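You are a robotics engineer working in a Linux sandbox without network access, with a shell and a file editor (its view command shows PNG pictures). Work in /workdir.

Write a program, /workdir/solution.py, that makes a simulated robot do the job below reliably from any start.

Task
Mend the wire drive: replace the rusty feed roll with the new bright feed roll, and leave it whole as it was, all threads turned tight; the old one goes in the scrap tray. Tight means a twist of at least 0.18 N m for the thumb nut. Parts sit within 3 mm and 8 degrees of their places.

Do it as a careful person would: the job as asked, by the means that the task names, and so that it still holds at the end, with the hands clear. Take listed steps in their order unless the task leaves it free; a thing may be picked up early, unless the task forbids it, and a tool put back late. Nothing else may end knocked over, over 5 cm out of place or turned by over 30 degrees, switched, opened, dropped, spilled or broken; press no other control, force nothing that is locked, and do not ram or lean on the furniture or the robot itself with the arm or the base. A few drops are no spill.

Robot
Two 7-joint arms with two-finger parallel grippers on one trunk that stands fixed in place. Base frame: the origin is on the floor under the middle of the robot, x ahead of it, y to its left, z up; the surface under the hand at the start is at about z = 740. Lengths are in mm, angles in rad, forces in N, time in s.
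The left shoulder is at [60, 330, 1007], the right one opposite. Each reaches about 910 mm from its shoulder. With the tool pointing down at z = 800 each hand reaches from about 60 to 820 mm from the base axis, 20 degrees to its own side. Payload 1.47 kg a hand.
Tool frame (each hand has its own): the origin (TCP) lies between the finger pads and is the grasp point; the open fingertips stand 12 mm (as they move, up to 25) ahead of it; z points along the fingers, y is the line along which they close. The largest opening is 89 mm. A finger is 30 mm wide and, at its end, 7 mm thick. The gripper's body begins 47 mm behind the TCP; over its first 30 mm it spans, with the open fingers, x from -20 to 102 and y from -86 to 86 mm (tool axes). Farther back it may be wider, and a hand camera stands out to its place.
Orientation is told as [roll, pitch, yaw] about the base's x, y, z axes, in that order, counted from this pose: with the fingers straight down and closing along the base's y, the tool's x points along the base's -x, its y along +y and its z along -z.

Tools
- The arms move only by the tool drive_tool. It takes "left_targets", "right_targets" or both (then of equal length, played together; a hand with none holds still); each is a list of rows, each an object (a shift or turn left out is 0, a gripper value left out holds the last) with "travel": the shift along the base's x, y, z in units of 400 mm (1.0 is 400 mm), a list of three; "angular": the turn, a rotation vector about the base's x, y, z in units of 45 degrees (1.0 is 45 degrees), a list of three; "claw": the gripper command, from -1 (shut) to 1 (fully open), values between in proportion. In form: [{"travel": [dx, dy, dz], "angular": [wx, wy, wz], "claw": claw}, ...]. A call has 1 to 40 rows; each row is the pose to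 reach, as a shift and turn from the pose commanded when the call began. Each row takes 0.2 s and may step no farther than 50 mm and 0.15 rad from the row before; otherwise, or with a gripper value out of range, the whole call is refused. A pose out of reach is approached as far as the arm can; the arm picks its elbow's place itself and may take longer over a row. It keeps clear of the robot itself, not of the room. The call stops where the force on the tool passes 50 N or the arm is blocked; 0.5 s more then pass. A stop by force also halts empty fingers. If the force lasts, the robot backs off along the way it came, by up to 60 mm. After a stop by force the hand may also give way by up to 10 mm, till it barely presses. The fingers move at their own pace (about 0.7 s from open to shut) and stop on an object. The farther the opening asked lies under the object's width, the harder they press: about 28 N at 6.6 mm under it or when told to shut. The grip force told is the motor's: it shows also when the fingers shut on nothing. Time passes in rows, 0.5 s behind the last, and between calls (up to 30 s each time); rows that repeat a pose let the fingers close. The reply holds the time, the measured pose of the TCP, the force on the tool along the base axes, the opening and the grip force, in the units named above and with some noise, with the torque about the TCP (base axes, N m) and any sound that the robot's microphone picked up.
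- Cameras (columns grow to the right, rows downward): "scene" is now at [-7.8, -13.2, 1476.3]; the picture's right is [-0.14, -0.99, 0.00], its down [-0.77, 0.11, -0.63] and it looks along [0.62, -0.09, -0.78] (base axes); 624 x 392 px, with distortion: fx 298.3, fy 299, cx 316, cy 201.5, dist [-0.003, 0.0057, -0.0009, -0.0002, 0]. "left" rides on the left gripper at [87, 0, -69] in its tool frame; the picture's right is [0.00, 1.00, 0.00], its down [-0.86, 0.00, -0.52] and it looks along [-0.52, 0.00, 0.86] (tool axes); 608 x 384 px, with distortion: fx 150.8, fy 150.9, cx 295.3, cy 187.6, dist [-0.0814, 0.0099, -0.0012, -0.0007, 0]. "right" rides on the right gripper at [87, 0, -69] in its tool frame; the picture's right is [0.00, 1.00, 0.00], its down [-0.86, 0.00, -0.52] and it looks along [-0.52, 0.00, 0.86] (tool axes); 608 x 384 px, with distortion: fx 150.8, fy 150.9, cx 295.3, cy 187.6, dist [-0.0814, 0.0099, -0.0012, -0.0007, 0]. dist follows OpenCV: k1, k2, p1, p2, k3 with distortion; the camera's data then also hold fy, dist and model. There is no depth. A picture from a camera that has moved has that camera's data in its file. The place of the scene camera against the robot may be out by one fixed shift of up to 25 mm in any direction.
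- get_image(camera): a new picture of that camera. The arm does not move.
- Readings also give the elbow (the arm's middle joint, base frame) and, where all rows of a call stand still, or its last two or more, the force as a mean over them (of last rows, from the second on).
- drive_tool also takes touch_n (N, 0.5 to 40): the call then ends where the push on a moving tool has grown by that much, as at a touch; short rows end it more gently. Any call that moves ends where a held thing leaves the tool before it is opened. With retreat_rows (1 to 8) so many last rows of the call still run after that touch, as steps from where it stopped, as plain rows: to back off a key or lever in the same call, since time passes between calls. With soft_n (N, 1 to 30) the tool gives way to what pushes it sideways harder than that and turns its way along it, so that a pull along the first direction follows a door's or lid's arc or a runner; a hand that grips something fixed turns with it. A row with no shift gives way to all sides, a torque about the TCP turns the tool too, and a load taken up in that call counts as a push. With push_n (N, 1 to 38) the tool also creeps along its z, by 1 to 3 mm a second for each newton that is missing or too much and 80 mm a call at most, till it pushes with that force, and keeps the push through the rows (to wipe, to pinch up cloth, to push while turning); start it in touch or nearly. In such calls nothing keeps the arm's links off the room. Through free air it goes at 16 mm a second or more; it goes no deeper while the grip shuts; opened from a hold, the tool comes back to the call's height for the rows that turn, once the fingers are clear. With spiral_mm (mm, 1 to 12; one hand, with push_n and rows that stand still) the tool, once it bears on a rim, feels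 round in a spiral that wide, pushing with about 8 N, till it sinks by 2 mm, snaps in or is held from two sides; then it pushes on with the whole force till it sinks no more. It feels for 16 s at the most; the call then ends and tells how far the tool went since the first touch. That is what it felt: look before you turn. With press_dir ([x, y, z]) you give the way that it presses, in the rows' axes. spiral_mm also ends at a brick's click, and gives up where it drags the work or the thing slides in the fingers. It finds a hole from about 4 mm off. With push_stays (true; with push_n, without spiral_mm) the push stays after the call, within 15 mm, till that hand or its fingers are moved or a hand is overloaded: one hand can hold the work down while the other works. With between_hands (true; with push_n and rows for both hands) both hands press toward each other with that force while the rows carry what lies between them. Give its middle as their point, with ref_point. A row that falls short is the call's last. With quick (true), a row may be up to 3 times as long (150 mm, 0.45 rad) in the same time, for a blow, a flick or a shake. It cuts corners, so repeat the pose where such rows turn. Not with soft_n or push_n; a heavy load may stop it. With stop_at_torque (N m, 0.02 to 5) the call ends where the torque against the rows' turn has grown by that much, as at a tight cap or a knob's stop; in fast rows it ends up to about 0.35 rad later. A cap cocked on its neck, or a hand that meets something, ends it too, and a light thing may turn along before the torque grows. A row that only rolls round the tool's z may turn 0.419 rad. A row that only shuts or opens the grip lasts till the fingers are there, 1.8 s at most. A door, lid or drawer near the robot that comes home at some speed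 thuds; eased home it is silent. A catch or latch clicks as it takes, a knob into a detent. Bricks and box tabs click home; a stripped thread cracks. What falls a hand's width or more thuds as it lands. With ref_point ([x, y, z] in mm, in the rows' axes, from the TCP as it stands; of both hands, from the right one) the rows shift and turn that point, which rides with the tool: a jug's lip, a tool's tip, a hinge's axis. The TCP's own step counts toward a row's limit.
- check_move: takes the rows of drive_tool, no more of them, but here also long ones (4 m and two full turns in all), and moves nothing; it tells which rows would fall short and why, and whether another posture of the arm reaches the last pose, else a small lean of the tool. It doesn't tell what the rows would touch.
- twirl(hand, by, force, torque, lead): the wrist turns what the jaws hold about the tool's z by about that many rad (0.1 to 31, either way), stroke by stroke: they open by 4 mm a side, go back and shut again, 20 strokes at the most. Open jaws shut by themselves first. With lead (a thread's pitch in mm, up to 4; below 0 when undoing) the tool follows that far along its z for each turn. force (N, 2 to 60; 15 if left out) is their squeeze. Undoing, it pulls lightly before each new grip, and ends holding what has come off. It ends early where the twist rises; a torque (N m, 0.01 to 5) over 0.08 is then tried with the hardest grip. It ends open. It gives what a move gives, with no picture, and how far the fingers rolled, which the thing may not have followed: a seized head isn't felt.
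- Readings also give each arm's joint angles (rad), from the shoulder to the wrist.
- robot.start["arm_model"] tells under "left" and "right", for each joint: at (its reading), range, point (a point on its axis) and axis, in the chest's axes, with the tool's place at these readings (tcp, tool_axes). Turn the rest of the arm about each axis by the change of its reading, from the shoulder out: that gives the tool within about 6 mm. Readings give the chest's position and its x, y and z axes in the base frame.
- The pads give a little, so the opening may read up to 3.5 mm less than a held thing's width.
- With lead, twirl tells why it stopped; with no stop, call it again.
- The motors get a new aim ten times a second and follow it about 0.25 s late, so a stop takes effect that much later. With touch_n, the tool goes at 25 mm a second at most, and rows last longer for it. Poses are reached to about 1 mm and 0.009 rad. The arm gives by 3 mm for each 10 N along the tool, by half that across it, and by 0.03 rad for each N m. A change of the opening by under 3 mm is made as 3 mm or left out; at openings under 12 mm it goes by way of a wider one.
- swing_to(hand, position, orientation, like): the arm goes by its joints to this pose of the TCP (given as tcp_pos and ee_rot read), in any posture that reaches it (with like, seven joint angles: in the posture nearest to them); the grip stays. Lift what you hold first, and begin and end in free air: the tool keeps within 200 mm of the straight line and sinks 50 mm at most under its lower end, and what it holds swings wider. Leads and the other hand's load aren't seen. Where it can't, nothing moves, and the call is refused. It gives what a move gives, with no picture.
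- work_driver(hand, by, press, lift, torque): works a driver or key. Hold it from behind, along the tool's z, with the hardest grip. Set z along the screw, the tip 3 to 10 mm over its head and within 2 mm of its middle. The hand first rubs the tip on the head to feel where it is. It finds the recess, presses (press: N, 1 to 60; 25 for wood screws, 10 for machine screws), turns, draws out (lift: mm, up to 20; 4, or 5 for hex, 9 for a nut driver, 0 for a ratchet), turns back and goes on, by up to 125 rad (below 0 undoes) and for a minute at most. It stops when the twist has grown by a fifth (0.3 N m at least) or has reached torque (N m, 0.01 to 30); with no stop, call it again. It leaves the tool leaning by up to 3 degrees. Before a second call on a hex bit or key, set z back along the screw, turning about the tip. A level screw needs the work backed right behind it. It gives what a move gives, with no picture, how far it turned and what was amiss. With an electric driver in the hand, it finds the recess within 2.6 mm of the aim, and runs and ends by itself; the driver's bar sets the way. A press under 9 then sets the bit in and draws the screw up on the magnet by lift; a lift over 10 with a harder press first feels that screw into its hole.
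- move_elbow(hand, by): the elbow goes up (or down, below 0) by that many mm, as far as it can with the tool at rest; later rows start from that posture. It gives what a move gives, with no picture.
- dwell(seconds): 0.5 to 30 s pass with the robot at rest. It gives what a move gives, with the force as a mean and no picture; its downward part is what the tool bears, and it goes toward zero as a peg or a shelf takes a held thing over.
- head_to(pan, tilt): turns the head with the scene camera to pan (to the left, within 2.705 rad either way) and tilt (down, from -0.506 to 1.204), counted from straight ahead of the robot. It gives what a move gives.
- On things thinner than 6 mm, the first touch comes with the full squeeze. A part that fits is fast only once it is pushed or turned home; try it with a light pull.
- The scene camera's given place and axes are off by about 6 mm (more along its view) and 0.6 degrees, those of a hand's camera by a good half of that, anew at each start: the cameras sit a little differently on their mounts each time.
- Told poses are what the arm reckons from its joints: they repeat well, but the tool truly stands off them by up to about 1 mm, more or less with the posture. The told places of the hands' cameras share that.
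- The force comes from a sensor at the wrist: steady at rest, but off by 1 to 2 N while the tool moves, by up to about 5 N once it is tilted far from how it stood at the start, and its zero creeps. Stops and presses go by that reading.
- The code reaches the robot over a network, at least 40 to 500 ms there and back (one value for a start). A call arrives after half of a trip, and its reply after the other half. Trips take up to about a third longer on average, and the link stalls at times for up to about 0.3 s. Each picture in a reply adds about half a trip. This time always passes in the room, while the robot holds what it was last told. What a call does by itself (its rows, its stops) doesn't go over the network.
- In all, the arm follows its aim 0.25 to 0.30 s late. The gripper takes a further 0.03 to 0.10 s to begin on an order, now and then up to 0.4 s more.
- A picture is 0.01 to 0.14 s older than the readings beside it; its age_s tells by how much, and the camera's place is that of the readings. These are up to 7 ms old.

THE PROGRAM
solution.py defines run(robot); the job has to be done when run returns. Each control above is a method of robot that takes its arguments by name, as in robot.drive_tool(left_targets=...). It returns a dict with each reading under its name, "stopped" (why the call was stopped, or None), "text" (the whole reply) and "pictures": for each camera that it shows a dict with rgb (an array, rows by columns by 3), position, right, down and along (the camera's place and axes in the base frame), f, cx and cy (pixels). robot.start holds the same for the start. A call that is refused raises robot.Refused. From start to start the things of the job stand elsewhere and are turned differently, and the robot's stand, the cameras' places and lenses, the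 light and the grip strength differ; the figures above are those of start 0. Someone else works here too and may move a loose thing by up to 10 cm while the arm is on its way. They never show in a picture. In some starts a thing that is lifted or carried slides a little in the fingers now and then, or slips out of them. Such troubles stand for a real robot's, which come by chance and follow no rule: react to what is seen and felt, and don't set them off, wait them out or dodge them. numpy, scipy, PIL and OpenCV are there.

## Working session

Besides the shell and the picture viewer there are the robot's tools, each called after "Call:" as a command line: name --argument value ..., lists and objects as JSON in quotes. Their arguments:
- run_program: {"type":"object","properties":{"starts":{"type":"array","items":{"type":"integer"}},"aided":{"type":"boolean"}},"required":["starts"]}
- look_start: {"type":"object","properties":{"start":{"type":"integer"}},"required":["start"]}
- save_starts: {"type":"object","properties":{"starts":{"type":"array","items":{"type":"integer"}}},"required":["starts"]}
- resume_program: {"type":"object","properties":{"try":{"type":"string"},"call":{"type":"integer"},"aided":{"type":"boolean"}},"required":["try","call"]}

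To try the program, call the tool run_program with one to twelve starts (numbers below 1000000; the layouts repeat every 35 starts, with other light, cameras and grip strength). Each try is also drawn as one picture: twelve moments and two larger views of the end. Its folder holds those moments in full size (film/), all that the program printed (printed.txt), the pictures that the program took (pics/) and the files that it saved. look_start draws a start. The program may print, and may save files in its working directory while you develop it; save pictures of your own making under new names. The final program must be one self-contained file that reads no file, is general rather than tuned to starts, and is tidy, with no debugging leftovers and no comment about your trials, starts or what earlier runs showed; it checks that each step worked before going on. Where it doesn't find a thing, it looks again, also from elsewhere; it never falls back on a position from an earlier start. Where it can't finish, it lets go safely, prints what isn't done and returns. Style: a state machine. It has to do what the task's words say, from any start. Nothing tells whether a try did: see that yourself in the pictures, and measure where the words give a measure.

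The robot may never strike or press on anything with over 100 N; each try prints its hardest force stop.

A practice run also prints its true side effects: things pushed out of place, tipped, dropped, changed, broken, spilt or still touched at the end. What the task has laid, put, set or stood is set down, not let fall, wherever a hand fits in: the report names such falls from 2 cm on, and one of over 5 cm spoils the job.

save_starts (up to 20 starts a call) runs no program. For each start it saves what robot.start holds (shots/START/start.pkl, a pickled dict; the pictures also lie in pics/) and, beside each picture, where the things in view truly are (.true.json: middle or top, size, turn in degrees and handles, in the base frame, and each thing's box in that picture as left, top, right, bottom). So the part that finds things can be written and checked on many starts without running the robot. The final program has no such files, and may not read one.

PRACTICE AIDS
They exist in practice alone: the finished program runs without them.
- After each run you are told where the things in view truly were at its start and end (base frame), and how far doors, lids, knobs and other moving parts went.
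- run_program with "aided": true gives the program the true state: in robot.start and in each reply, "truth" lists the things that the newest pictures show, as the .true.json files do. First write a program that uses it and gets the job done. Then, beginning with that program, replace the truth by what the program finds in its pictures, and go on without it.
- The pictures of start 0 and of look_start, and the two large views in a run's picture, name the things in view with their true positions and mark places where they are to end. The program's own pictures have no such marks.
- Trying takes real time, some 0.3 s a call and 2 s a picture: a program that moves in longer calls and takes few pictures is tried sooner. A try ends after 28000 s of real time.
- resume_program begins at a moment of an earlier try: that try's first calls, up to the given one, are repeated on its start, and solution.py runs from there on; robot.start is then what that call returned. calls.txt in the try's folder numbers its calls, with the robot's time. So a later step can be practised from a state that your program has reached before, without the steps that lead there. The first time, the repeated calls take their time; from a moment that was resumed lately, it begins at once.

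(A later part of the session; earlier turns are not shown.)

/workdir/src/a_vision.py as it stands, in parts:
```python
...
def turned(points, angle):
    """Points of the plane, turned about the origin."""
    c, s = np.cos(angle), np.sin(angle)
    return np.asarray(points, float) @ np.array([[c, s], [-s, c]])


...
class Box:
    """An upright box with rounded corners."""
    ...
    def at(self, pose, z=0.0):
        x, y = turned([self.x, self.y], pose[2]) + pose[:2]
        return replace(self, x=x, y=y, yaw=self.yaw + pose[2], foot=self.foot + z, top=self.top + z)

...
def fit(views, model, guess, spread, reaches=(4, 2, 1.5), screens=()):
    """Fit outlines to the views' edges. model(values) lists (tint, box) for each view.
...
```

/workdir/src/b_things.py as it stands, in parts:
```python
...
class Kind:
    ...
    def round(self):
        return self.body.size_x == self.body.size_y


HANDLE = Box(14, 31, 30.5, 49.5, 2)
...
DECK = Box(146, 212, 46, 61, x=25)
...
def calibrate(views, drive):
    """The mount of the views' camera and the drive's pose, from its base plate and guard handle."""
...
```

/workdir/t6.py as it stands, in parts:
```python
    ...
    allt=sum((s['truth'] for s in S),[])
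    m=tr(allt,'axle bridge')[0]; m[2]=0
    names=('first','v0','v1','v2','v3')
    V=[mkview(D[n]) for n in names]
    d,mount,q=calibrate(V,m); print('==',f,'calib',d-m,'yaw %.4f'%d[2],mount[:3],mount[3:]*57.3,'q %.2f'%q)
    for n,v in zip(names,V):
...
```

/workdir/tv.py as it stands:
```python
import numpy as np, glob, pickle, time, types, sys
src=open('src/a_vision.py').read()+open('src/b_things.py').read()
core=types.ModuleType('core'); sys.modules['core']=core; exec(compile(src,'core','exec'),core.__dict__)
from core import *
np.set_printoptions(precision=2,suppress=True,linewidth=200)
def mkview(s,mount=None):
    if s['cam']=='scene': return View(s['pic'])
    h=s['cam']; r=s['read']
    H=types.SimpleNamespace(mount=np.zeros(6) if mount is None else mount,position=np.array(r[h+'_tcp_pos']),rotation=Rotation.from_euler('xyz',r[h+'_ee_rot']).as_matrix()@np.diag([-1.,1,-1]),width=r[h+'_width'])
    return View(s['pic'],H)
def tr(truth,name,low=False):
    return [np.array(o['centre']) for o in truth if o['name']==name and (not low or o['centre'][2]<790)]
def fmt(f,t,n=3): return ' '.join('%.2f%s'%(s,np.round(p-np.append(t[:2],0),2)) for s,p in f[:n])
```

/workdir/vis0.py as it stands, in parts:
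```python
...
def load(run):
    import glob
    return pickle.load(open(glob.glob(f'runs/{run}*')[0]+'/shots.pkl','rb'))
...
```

```bash
cd /workdir && cat > t7.py <<'E'
from tv import *
A=np.array([[0,1,0],[-.857,0,-.515],[-.515,0,.857]])
for f in sorted(glob.glob('runs/014*/shots.pkl')):
    S=pickle.load(open(f,'rb')); print(f)
    for s in S[1:]:
        h=s['cam']; R=Rotation.from_euler('xyz',s['read'][h+'_ee_rot']).as_matrix()@np.diag([-1.,1,-1]); v=mkview(s)
        off=v.eye-(s['read'][h+'_tcp_pos']+R@[87,0,-69]); E=Rotation.from_matrix(v.axes.T@(A@R.T)).as_rotvec()
        print('  %-9s %-5s'%(s['name'],h),'base off',off,'base rot(deg)',E*57.3,'| tool rot',E@R*57.3)
E
python3 t7.py | head -60; python3 -c "
import json;print(json.load(open('/workdir/start0/pics/000_left.json')))"
```

```text
runs/014_start1/shots.pkl
  first     left  base off [-0.91  0.27  0.04] base rot(deg) [ 0.04 -0.24  0.15] | tool rot [-0.04 -0.24 -0.15]
  v0        left  base off [-0.81 -0.27 -0.26] base rot(deg) [ 0.02 -0.22 -0.02] | tool rot [-0.02 -0.22  0.02]
  v1        left  base off [-1.23  0.2   0.5 ] base rot(deg) [ 0.12 -0.04 -0.29] | tool rot [ 0.04 -0.13  0.29]
  v2        left  base off [-1.3  -0.15  0.4 ] base rot(deg) [-0.01  0.18 -0.26] | tool rot [-0.01 -0.18  0.26]
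  v3        left  base off [-0.76 -0.6   0.6 ] base rot(deg) [-0.17  0.04 -0.08] | tool rot [ 0.04 -0.17  0.08]
  held      left  base off [-0.39  0.5   0.  ] base rot(deg) [0.15 0.02 0.02] | tool rot [-0.02 -0.15 -0.02]
  back      left  base off [-0.9  0.2  0.3] base rot(deg) [ 0.13 -0.02  0.03] | tool rot [ 0.02 -0.13 -0.03]
  roll_high left  base off [-1.29  0.67  1.15] base rot(deg) [-0.06 -0.23  0.07] | tool rot [ 0.23  0.06 -0.08]
  roll_low  left  base off [-1.05  0.3   0.4 ] base rot(deg) [ 0.14 -0.04 -0.07] | tool rot [ 0.04 -0.14  0.07]
  tray      right base off [-1.29 -2.24 -0.92] base rot(deg) [ 0.04 -0.04  0.05] | tool rot [-0.04  0.04 -0.05]
runs/014_start10/shots.pkl
  first     right base off [ 1.7  -1.85 -0.4 ] base rot(deg) [-0.06 -0.14 -0.06] | tool rot [ 0.06 -0.14  0.06]
  v0        right base off [ 0.4 -0.7 -1.3] base rot(deg) [-0.15 -0.03  0.01] | tool rot [ 0.15 -0.03 -0.01]
  v1        right base off [ 0.71 -2.07 -0.25] base rot(deg) [-0.12  0.03  0.05] | tool rot [ 0.03 -0.12 -0.05]
  v2        right base off [ 0.36 -1.06 -0.26] base rot(deg) [0.01 0.17 0.16] | tool rot [ 0.   -0.17 -0.16]
  v3        right base off [ 1.22 -1.69 -0.84] base rot(deg) [ 0.12  0.1  -0.04] | tool rot [-0.1  -0.12  0.04]
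  held      right base off [ 0.74 -1.44 -0.42] base rot(deg) [-0.19  0.05 -0.06] | tool rot [ 0.05 -0.19  0.06]
  back      right base off [ 0.8  -1.64 -0.52] base rot(deg) [-0.2   0.07 -0.03] | tool rot [ 0.07 -0.2   0.03]
  roll_high left  base off [-0.34 -0.24  0.33] base rot(deg) [ 0.09  0.09 -0.03] | tool rot [-0.09 -0.09  0.02]
  roll_low  left  base off [-0.38 -0.54  0.23] base rot(deg) [ 0.11  0.   -0.04] | tool rot [-0.   -0.11  0.04]
  tray      right base off [ 0.34 -2.16 -0.67] base rot(deg) [-0.24 -0.12 -0.08] | tool rot [-0.12 -0.23  0.08]
runs/014_start14/shots.pkl
  first     right base off [ 1.55  2.02 -0.73] base rot(deg) [-0.   -0.29  0.07] | tool rot [ 0.   -0.29 -0.07]
  v0        right base off [ 1.2   2.05 -1.6 ] base rot(deg) [-0.03 -0.15  0.07] | tool rot [ 0.03 -0.15 -0.07]
  v1        right base off [ 1.27  1.93 -0.85] base rot(deg) [-0.11 -0.03  0.13] | tool rot [-0.03 -0.11 -0.13]
  v2        right base off [ 0.93  1.59 -0.85] base rot(deg) [ 0.    0.01 -0.08] | tool rot [ 0.   -0.01  0.08]
  v3        right base off [ 1.23  2.04 -0.93] base rot(deg) [ 0.12 -0.01  0.18] | tool rot [ 0.01 -0.12 -0.18]
  held      right base off [ 1.22  1.84 -1.27] base rot(deg) [-0.17 -0.02  0.02] | tool rot [-0.01 -0.17 -0.02]
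  back      right base off [ 1.32  1.54 -0.97] base rot(deg) [-0.15  0.01  0.06] | tool rot [ 0.01 -0.15 -0.06]
  tray      right base off [ 1.01  1.92 -0.95] base rot(deg) [-0.12 -0.09  0.04] | tool rot [-0.09 -0.12 -0.03]
runs/014_start19/shots.pkl
  first     left  base off [ 1.1  -0.36  0.6 ] base rot(deg) [-0.12 -0.24  0.04] | tool rot [ 0.12 -0.24 -0.04]
  v0        left  base off [ 1.26 -0.2   0.23] base rot(deg) [-0.03 -0.33  0.1 ] | tool rot [ 0.03 -0.33 -0.1 ]
  v1        left  base off [ 0.81 -0.06 -0.03] base rot(deg) [ 0.13 -0.09 -0.01] | tool rot [ 0.09 -0.13  0.01]
  v2        left  base off [ 0.36 -0.61  0.37] base rot(deg) [-0.06  0.02 -0.03] | tool rot [-0.06 -0.02  0.03]
  v3        left  base off [ 0.79 -0.74  0.37] base rot(deg) [-0.19 -0.15  0.05] | tool rot [-0.15 -0.19 -0.05]
  held      left  base off [0.89 0.4  0.1 ] base rot(deg) [ 0.08 -0.06  0.02] | tool rot [ 0.06 -0.08 -0.02]
  back      left  base off [ 1.09 -0.2   0.  ] base rot(deg) [ 0.08 -0.03  0.09] | tool rot [ 0.03 -0.08 -0.09]
  roll_high left  base off [ 0.59 -0.36 -0.02] base rot(deg) [ 0.1  -0.16 -0.02] | tool rot [ 0.16 -0.1   0.02]
  roll_low  left  base off [ 0.7 -0.4  0.5] base rot(deg) [ 0.1  -0.14 -0.01] | tool rot [ 0.14 -0.1   0.01]
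  tray      right base off [ 2.36  0.44 -0.97] base rot(deg) [-0.17 -0.2  -0.05] | tool rot [-0.2  -0.17  0.05]
runs/014_start24/shots.pkl
  first     left  base off [-0.04 -1.27 -0.27] base rot(deg) [ 0.06 -0.2   0.06] | tool rot [-0.06 -0.2  -0.06]
  v0        left  base off [-0.4 -0.7  0.2] base rot(deg) [ 0.07 -0.13  0.01] | tool rot [-0.07 -0.13 -0.01]
  v1        left  base off [-0.58 -0.32  0.25] base rot(deg) [ 0.11 -0.   -0.06] | tool rot [ 0.   -0.11  0.06]
  v2        left  base off [-0.57 -0.81  0.35] base rot(deg) [ 0.01  0.15 -0.15] | tool rot [ 0.01 -0.15  0.15]
  v3        left  base off [-0.63 -1.14  0.07] base rot(deg) [-0.08  0.13  0.  ] | tool rot [ 0.13 -0.08 -0.  ]
  held      left  base off [-0.55 -0.3  -0.2 ] base rot(deg) [0.17 0.01 0.02] | tool rot [-0.01 -0.17 -0.02]
  back      left  base off [-0.25  0.    0.2 ] base rot(deg) [ 0.16  0.12 -0.01] | tool rot [-0.12 -0.16  0.01]
  roll_high left  base off [-0.88 -0.36  0.08] base rot(deg) [ 0.07 -0.08 -0.1 ] | tool rot [ 0.08 -0.07  0.1 ]
  roll_low  left  base off [-0.68 -0.11  0.08] base rot(deg) [ 0.14 -0.11  0.04] | tool rot [ 0.12 -0.14 -0.04]
  tray      right base off [ 0.89 -2.4  -0.7 ] base rot(deg) [-0.07 -0.09 -0.08] | tool rot [-0.09 -0.07  0.08]
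runs/014_start25/shots.pkl
  first     left  base off [ 0.24 -0.87  0.27] base rot(deg) [ 0.1  -0.14 -0.04] | tool rot [-0.1  -0.14  0.04]
  v0        left  base off [ 0.02 -1.56 -0.15] base rot(deg) [ 0.07 -0.09 -0.14] | tool rot [-0.07 -0.09  0.14]
  v1        left  base off [ 0.1  -0.36  0.28] base rot(deg) [ 0.15 -0.02 -0.07] | tool rot [ 0.02 -0.15  0.07]
  v2        left  base off [ 0.   -0.95  0.5 ] base rot(deg) [ 0.05  0.17 -0.07] | tool rot [ 0.05 -0.17  0.07]
  v3        left  base off [ 0.02 -0.86  0.83] base rot(deg) [-0.14 -0.    0.04] | tool rot [-0.   -0.14 -0.04]
  held      left  base off [ 0.3  -0.38  0.55] base rot(deg) [0.18 0.01 0.  ] | tool rot [-0.01 -0.18 -0.  ]
{'position': [318.2, 225.6, 1138.8], 'right': [-0.0022, 1.0, 0.0004], 'down': [0.8552, 0.0016, 0.5183], 'along': [0.5183, 0.0015, -0.8552], 'f': 150.8, 'cx': 295.3, 'cy': 187.6, 'fy': 150.9, 'dist': [-0.0814, 0.0099, -0.0012, -0.0007, 0], 'model': 'radial', 'age_s': 0.09}Exception ignored on flushing sys.stdout:
BrokenPipeError: [Errno 32] Broken pipe
```

```bash
cd /workdir && cat > t8.py <<'E'
from tv import *
A=np.array([[0,1,0],[-.8562,0,-.5167],[-.5167,0,.8562]])
names=('first','v0','v1','v2','v3')
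for mode in ('A','B','C'):
  E=[];Q=[]
  for f in sorted(glob.glob('runs/014*/shots.pkl')):
    S=pickle.load(open(f,'rb')); D={s['name']:s for s in S}
    allt=sum((s['truth'] for s in S),[])
    m=tr(allt,'axle bridge')[0]; m[2]=0
    V=[mkview(D[n]) for n in names]
    offs=[v.eye-(v.tool[0]+v.tool[1]@[87,0,-69]) for v in V]
    for v,o in zip(V,offs):
        if mode=='A': v.eye=v.eye-np.mean(offs,0)
        else: v.eye=v.eye-o
        if mode=='C': v.axes=A@v.tool[1].T
    d,mount,q=calibrate(V,m)
    H=np.array([(fit([v],lambda x:[[('orange',replace(HANDLE,x=-8).at(x,840))]],m,np.array([5,5,1e-4]))[0]-m)[:2] for v in V])
    print(mode,f[5:16],d-m,'yaw %.4f'%d[2],mount[:3],mount[3:]*57.3,'q %.2f'%q,'handle',H.mean(0),H.std(0))
E
python3 t8.py
```

```text
A 014_start1/ [-0.23 -0.12 -0.  ] yaw -0.0040 [ 1.61 -3.8   3.52] [0.15 0.11 0.63] q 0.96 handle [-0.21  0.08] [0.45 0.23]
A 014_start10 [-0.72 -0.3   0.  ] yaw 0.0037 [-0.72  0.56 -1.53] [0.27 0.11 0.27] q 0.95 handle [-0.22 -0.07] [0.32 0.18]
A 014_start14 [-0.6   0.45  0.01] yaw 0.0075 [-0.29 -3.84 -4.48] [-0.35  0.33  0.02] q 0.97 handle [-0.09  0.59] [0.64 0.46]
A 014_start19 [ 0.28 -0.73 -0.01] yaw -0.0069 [ 2.13 -1.29 -4.91] [-0.11 -0.01  0.61] q 0.95 handle [-0.03 -0.23] [0.36 0.46]
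A 014_start24 [-1.35  0.25  0.  ] yaw 0.0024 [-1.    2.82 -3.55] [-0.27  0.16  0.15] q 0.91 handle [-0.55  0.31] [0.53 0.85]
A 014_start25 [-0.81  1.14  0.  ] yaw 0.0007 [-2.2   2.23 -2.43] [-0.16 -0.02  0.03] q 0.95 handle [-0.22  0.82] [0.32 0.49]
A 014_start3/ [-0.94  0.89  0.03] yaw 0.0255 [-5.    1.5   1.91] [-0.03  0.43 -1.24] q 0.95 handle [-0.44  0.96] [0.34 0.09]
A 014_start33 [0.69 0.37 0.  ] yaw 0.0007 [-0.04 -0.29 -2.68] [-0.11  0.14 -0.17] q 0.95 handle [0.41 0.56] [0.44 0.37]
B 014_start1/ [-0.16  0.04  0.  ] yaw 0.0017 [ 1.31 -3.08  4.25] [0.32 0.27 0.34] q 0.95 handle [0.17 0.19] [0.61 0.09]
B 014_start10 [ 0.09 -0.09 -0.01] yaw -0.0089 [-0.16 -1.21 -3.13] [-0.31 -0.07  0.99] q 0.94 handle [ 0.15 -0.16] [0.45 0.55]
B 014_start14 [-0.33  0.37  0.  ] yaw 0.0042 [ 0.25 -4.28 -5.13] [-0.53  0.23  0.15] q 0.96 handle [0.11 0.61] [0.74 0.42]
B 014_start19 [ 0.34 -0.76 -0.01] yaw -0.0079 [ 2.29 -0.91 -4.8 ] [-0.11 -0.04  0.65] q 0.95 handle [ 0.22 -0.19] [0.17 0.47]
B 014_start24 [-1.2   0.08 -0.  ] yaw -0.0047 [-0.29  1.13 -3.92] [-0.69 -0.07  0.48] q 0.93 handle [-0.24  0.19] [0.35 0.27]
B 014_start25 [-0.56  0.88  0.  ] yaw 0.0026 [-2.63  1.71 -2.57] [-0.31  0.03 -0.07] q 0.95 handle [-0.08  0.84] [0.27 0.22]
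B 014_start3/ [-0.53  0.92  0.02] yaw 0.0209 [-4.4   1.49  1.83] [-0.12  0.27 -1.02] q 0.96 handle [-0.07  0.91] [0.33 0.14]
B 014_start33 [0.46 0.2  0.  ] yaw 0.0019 [ 0.08  1.58 -1.66] [ 0.26  0.11 -0.24] q 0.97 handle [0.39 0.73] [0.37 0.2 ]
C 014_start1/ [-0.37  0.23  0.01] yaw 0.0139 [-0.03 -2.93  4.06] [ 0.28  0.65 -0.2 ] q 0.95 handle [-0.15  0.13] [0.53 0.12]
C 014_start10 [ 0.41 -0.13 -0.02] yaw -0.0151 [ 0.47 -1.77 -3.6 ] [-0.47 -0.28  1.25] q 0.94 handle [0.46 0.  ] [0.14 0.37]
C 014_start14 [-0.38  0.27 -0.  ] yaw -0.0023 [ 0.93 -5.73 -6.43] [-0.97  0.1   0.39] q 0.95 handle [0.01 0.66] [0.44 0.22]
C 014_start19 [-0.23 -0.68 -0.02] yaw -0.0155 [ 2.93 -0.93 -4.87] [-0.19 -0.22  0.97] q 0.97 handle [-0.19 -0.17] [0.24 0.51]
C 014_start24 [-1.22  0.05  0.  ] yaw 0.0032 [-1.07  0.46 -4.69] [-0.9   0.16  0.1 ] q 0.92 handle [-0.46  0.1 ] [0.57 0.25]
C 014_start25 [-0.39  0.88  0.01] yaw 0.0076 [-3.32  1.55 -2.75] [-0.4   0.21 -0.21] q 0.95 handle [-0.04  0.79] [0.32 0.19]
C 014_start3/ [-0.63  0.64  0.02] yaw 0.0164 [-4.43  1.33  1.58] [-0.2   0.28 -0.82] q 0.97 handle [-0.08  0.75] [0.34 0.16]
C 014_start33 [-0.13  0.39  0.  ] yaw 0.0008 [ 0.86  1.53 -1.77] [ 0.16 -0.05 -0.18] q 0.96 handle [-0.   0.7] [0.23 0.37]
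```

```bash
cd /workdir && cat > t9.py <<'E'
from tv import *
import core
names=('first','v0','v1','v2','v3')
VV=[];M=[]
for f in sorted(glob.glob('runs/014*/shots.pkl')):
    S=pickle.load(open(f,'rb')); D={s['name']:s for s in S}
    allt=sum((s['truth'] for s in S),[])
    m=tr(allt,'axle bridge')[0]; m[2]=0
    V=[mkview(D[n]) for n in names]
    off=np.mean([v.eye-(v.tool[0]+v.tool[1]@[87,0,-69]) for v in V],0)
    for v in V: v.eye=v.eye-off
    VV.append(V); M.append(m)
# per-start fit with shape parameters free and the drive's yaw known
for V,m in zip(VV,M):
    def model(x):
        for v in V: v.mount=x[3:9]
        s=x[9:]
        h=Box(14+s[0],31+s[1],30.5+s[2],49.5+s[3],2,x=-8).at(x,840)
        p=Box(154+s[4],249.5+s[5],0,4.7,2,x=23+s[6]).at(x,740)
        return [[('green',p),('orange',h)]]*5
    import core
    o=Box.outline
    cache={}
    def outline(self,step=1.5):
        # keep the point count fixed while sizes change
        k=(round(self.size_y/100),)
        base=replace(self,size_x=14 if k[0]==0 else 154,size_y=31 if k[0]==0 else 249.5,x=0,y=0,yaw=0)
        P,N=o(base); c0=np.array([base.size_x,base.size_y])/2-2; c1=np.array([self.size_x,self.size_y])/2-2
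        P=(P-2*N)*c1/c0+2*N
        return turned(P,self.yaw)+[self.x,self.y],turned(N,self.yaw)
    Box.outline=outline
    x,q=fit(V,model,np.r_[m,np.zeros(13)],np.array([5,5,1e-4,3,3,3,.002,.002,.002,2,2,2,.3,1,1,1]),(6,3,2,1.5),[DECK.at(m,740)])
    Box.outline=o
    print((x[:3]-m)[:2],x[3:6],x[6:9]*57.3,'shape',x[9:],'q %.2f'%q)
E
python3 t9.py
```

```text
[-0.12 -0.08] [ 1.87 -1.75  3.39] [0.57 0.12 0.37] shape [ 1.37  0.25  2.99 -0.03  0.48  0.64  0.03] q 1.00
[-0.37 -0.32] [-0.49 -0.45  0.8 ] [0.13 0.03 0.47] shape [ 1.36 -0.48  0.25 -2.15 -1.4  -2.76 -0.67] q 0.99
[-0.33  0.4 ] [ 0.01 -2.52 -3.25] [-0.01  0.22  0.4 ] shape [ 1.39 -0.22  2.   -1.11 -0.16 -0.62 -0.4 ] q 1.00
[-0.11 -0.68] [ 1.72 -0.89 -4.02] [-0.01  0.14  0.26] shape [ 1.23 -0.39  1.23 -1.   -0.75 -0.73  0.32] q 1.00
[-0.69  0.2 ] [-0.6   0.9  -1.69] [-0.54  0.05  0.25] shape [ 1.54  0.04  0.14 -2.92 -0.77 -2.   -1.13] q 0.99Traceback (most recent call last):
  File "/workdir/t9.py", line 32, in <module>
    x,q=fit(V,model,np.r_[m,np.zeros(13)],np.array([5,5,1e-4,3,3,3,.002,.002,.002,2,2,2,.3,1,1,1]),(6,3,2,1.5),[DECK.at(m,740)])
        ~~~^^^^^^^^^^^^^^^^^^^^^^^^^^^^^^^^^^^^^^^^^^^^^^^^^^^^^^^^^^^^^^^^^^^^^^^^^^^^^^^^^^^^^^^^^^^^^^^^^^^^^^^^^^^^^^^^^^^^^
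  File "core", line 274, in fit
    return func(*args, **kwargs)
    result = trf(vector_fun.fun, vector_fun.jac, x0, f0, J0, lb, ub, ftol, xtol,
                 gtol, max_nfev, x_scale, loss_function, tr_solver,
                 tr_options.copy(), verbose, callback=callback_wrapped)
    return trf_no_bounds(
        fun, jac, x0, f0, J0, ftol, xtol, gtol, max_nfev, x_scale,
        loss_function, tr_solver, tr_options, verbose, callback=callback)
    f_new = fun(x_new)
    self._update_fun()
    ~~~~~~~~~~~~~~~~^^
    self.f = self.fun_wrapped(xp_copy(self.x))
             ~~~~~~~~~~~~~~~~^^^^^^^^^^^^^^^^^
    return np.atleast_1d(self.fun(x))
                         ~~~~~~~~^^^
    return self.f(x, *self.args, **self.kwargs)
           ~~~~~~^^^^^^^^^^^^^^^^^^^^^^^^^^^^^^
  File "core", line 274, in <lambda>
  File "core", line 262, in misfits
  File "core", line 257, in silhouette
  File "core", line 43, in lifted
    return _broadcast_to(array, shape, subok=subok, readonly=True)
    it = np.nditer(
        (array,), flags=['multi_index', 'refs_ok', 'zerosize_ok'] + extras,
        op_flags=['readonly'], itershape=shape, order='C')
ValueError: operands could not be broadcast together with remapped shapes [original->remapped]: (56,)  and requested shape (534,)
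```

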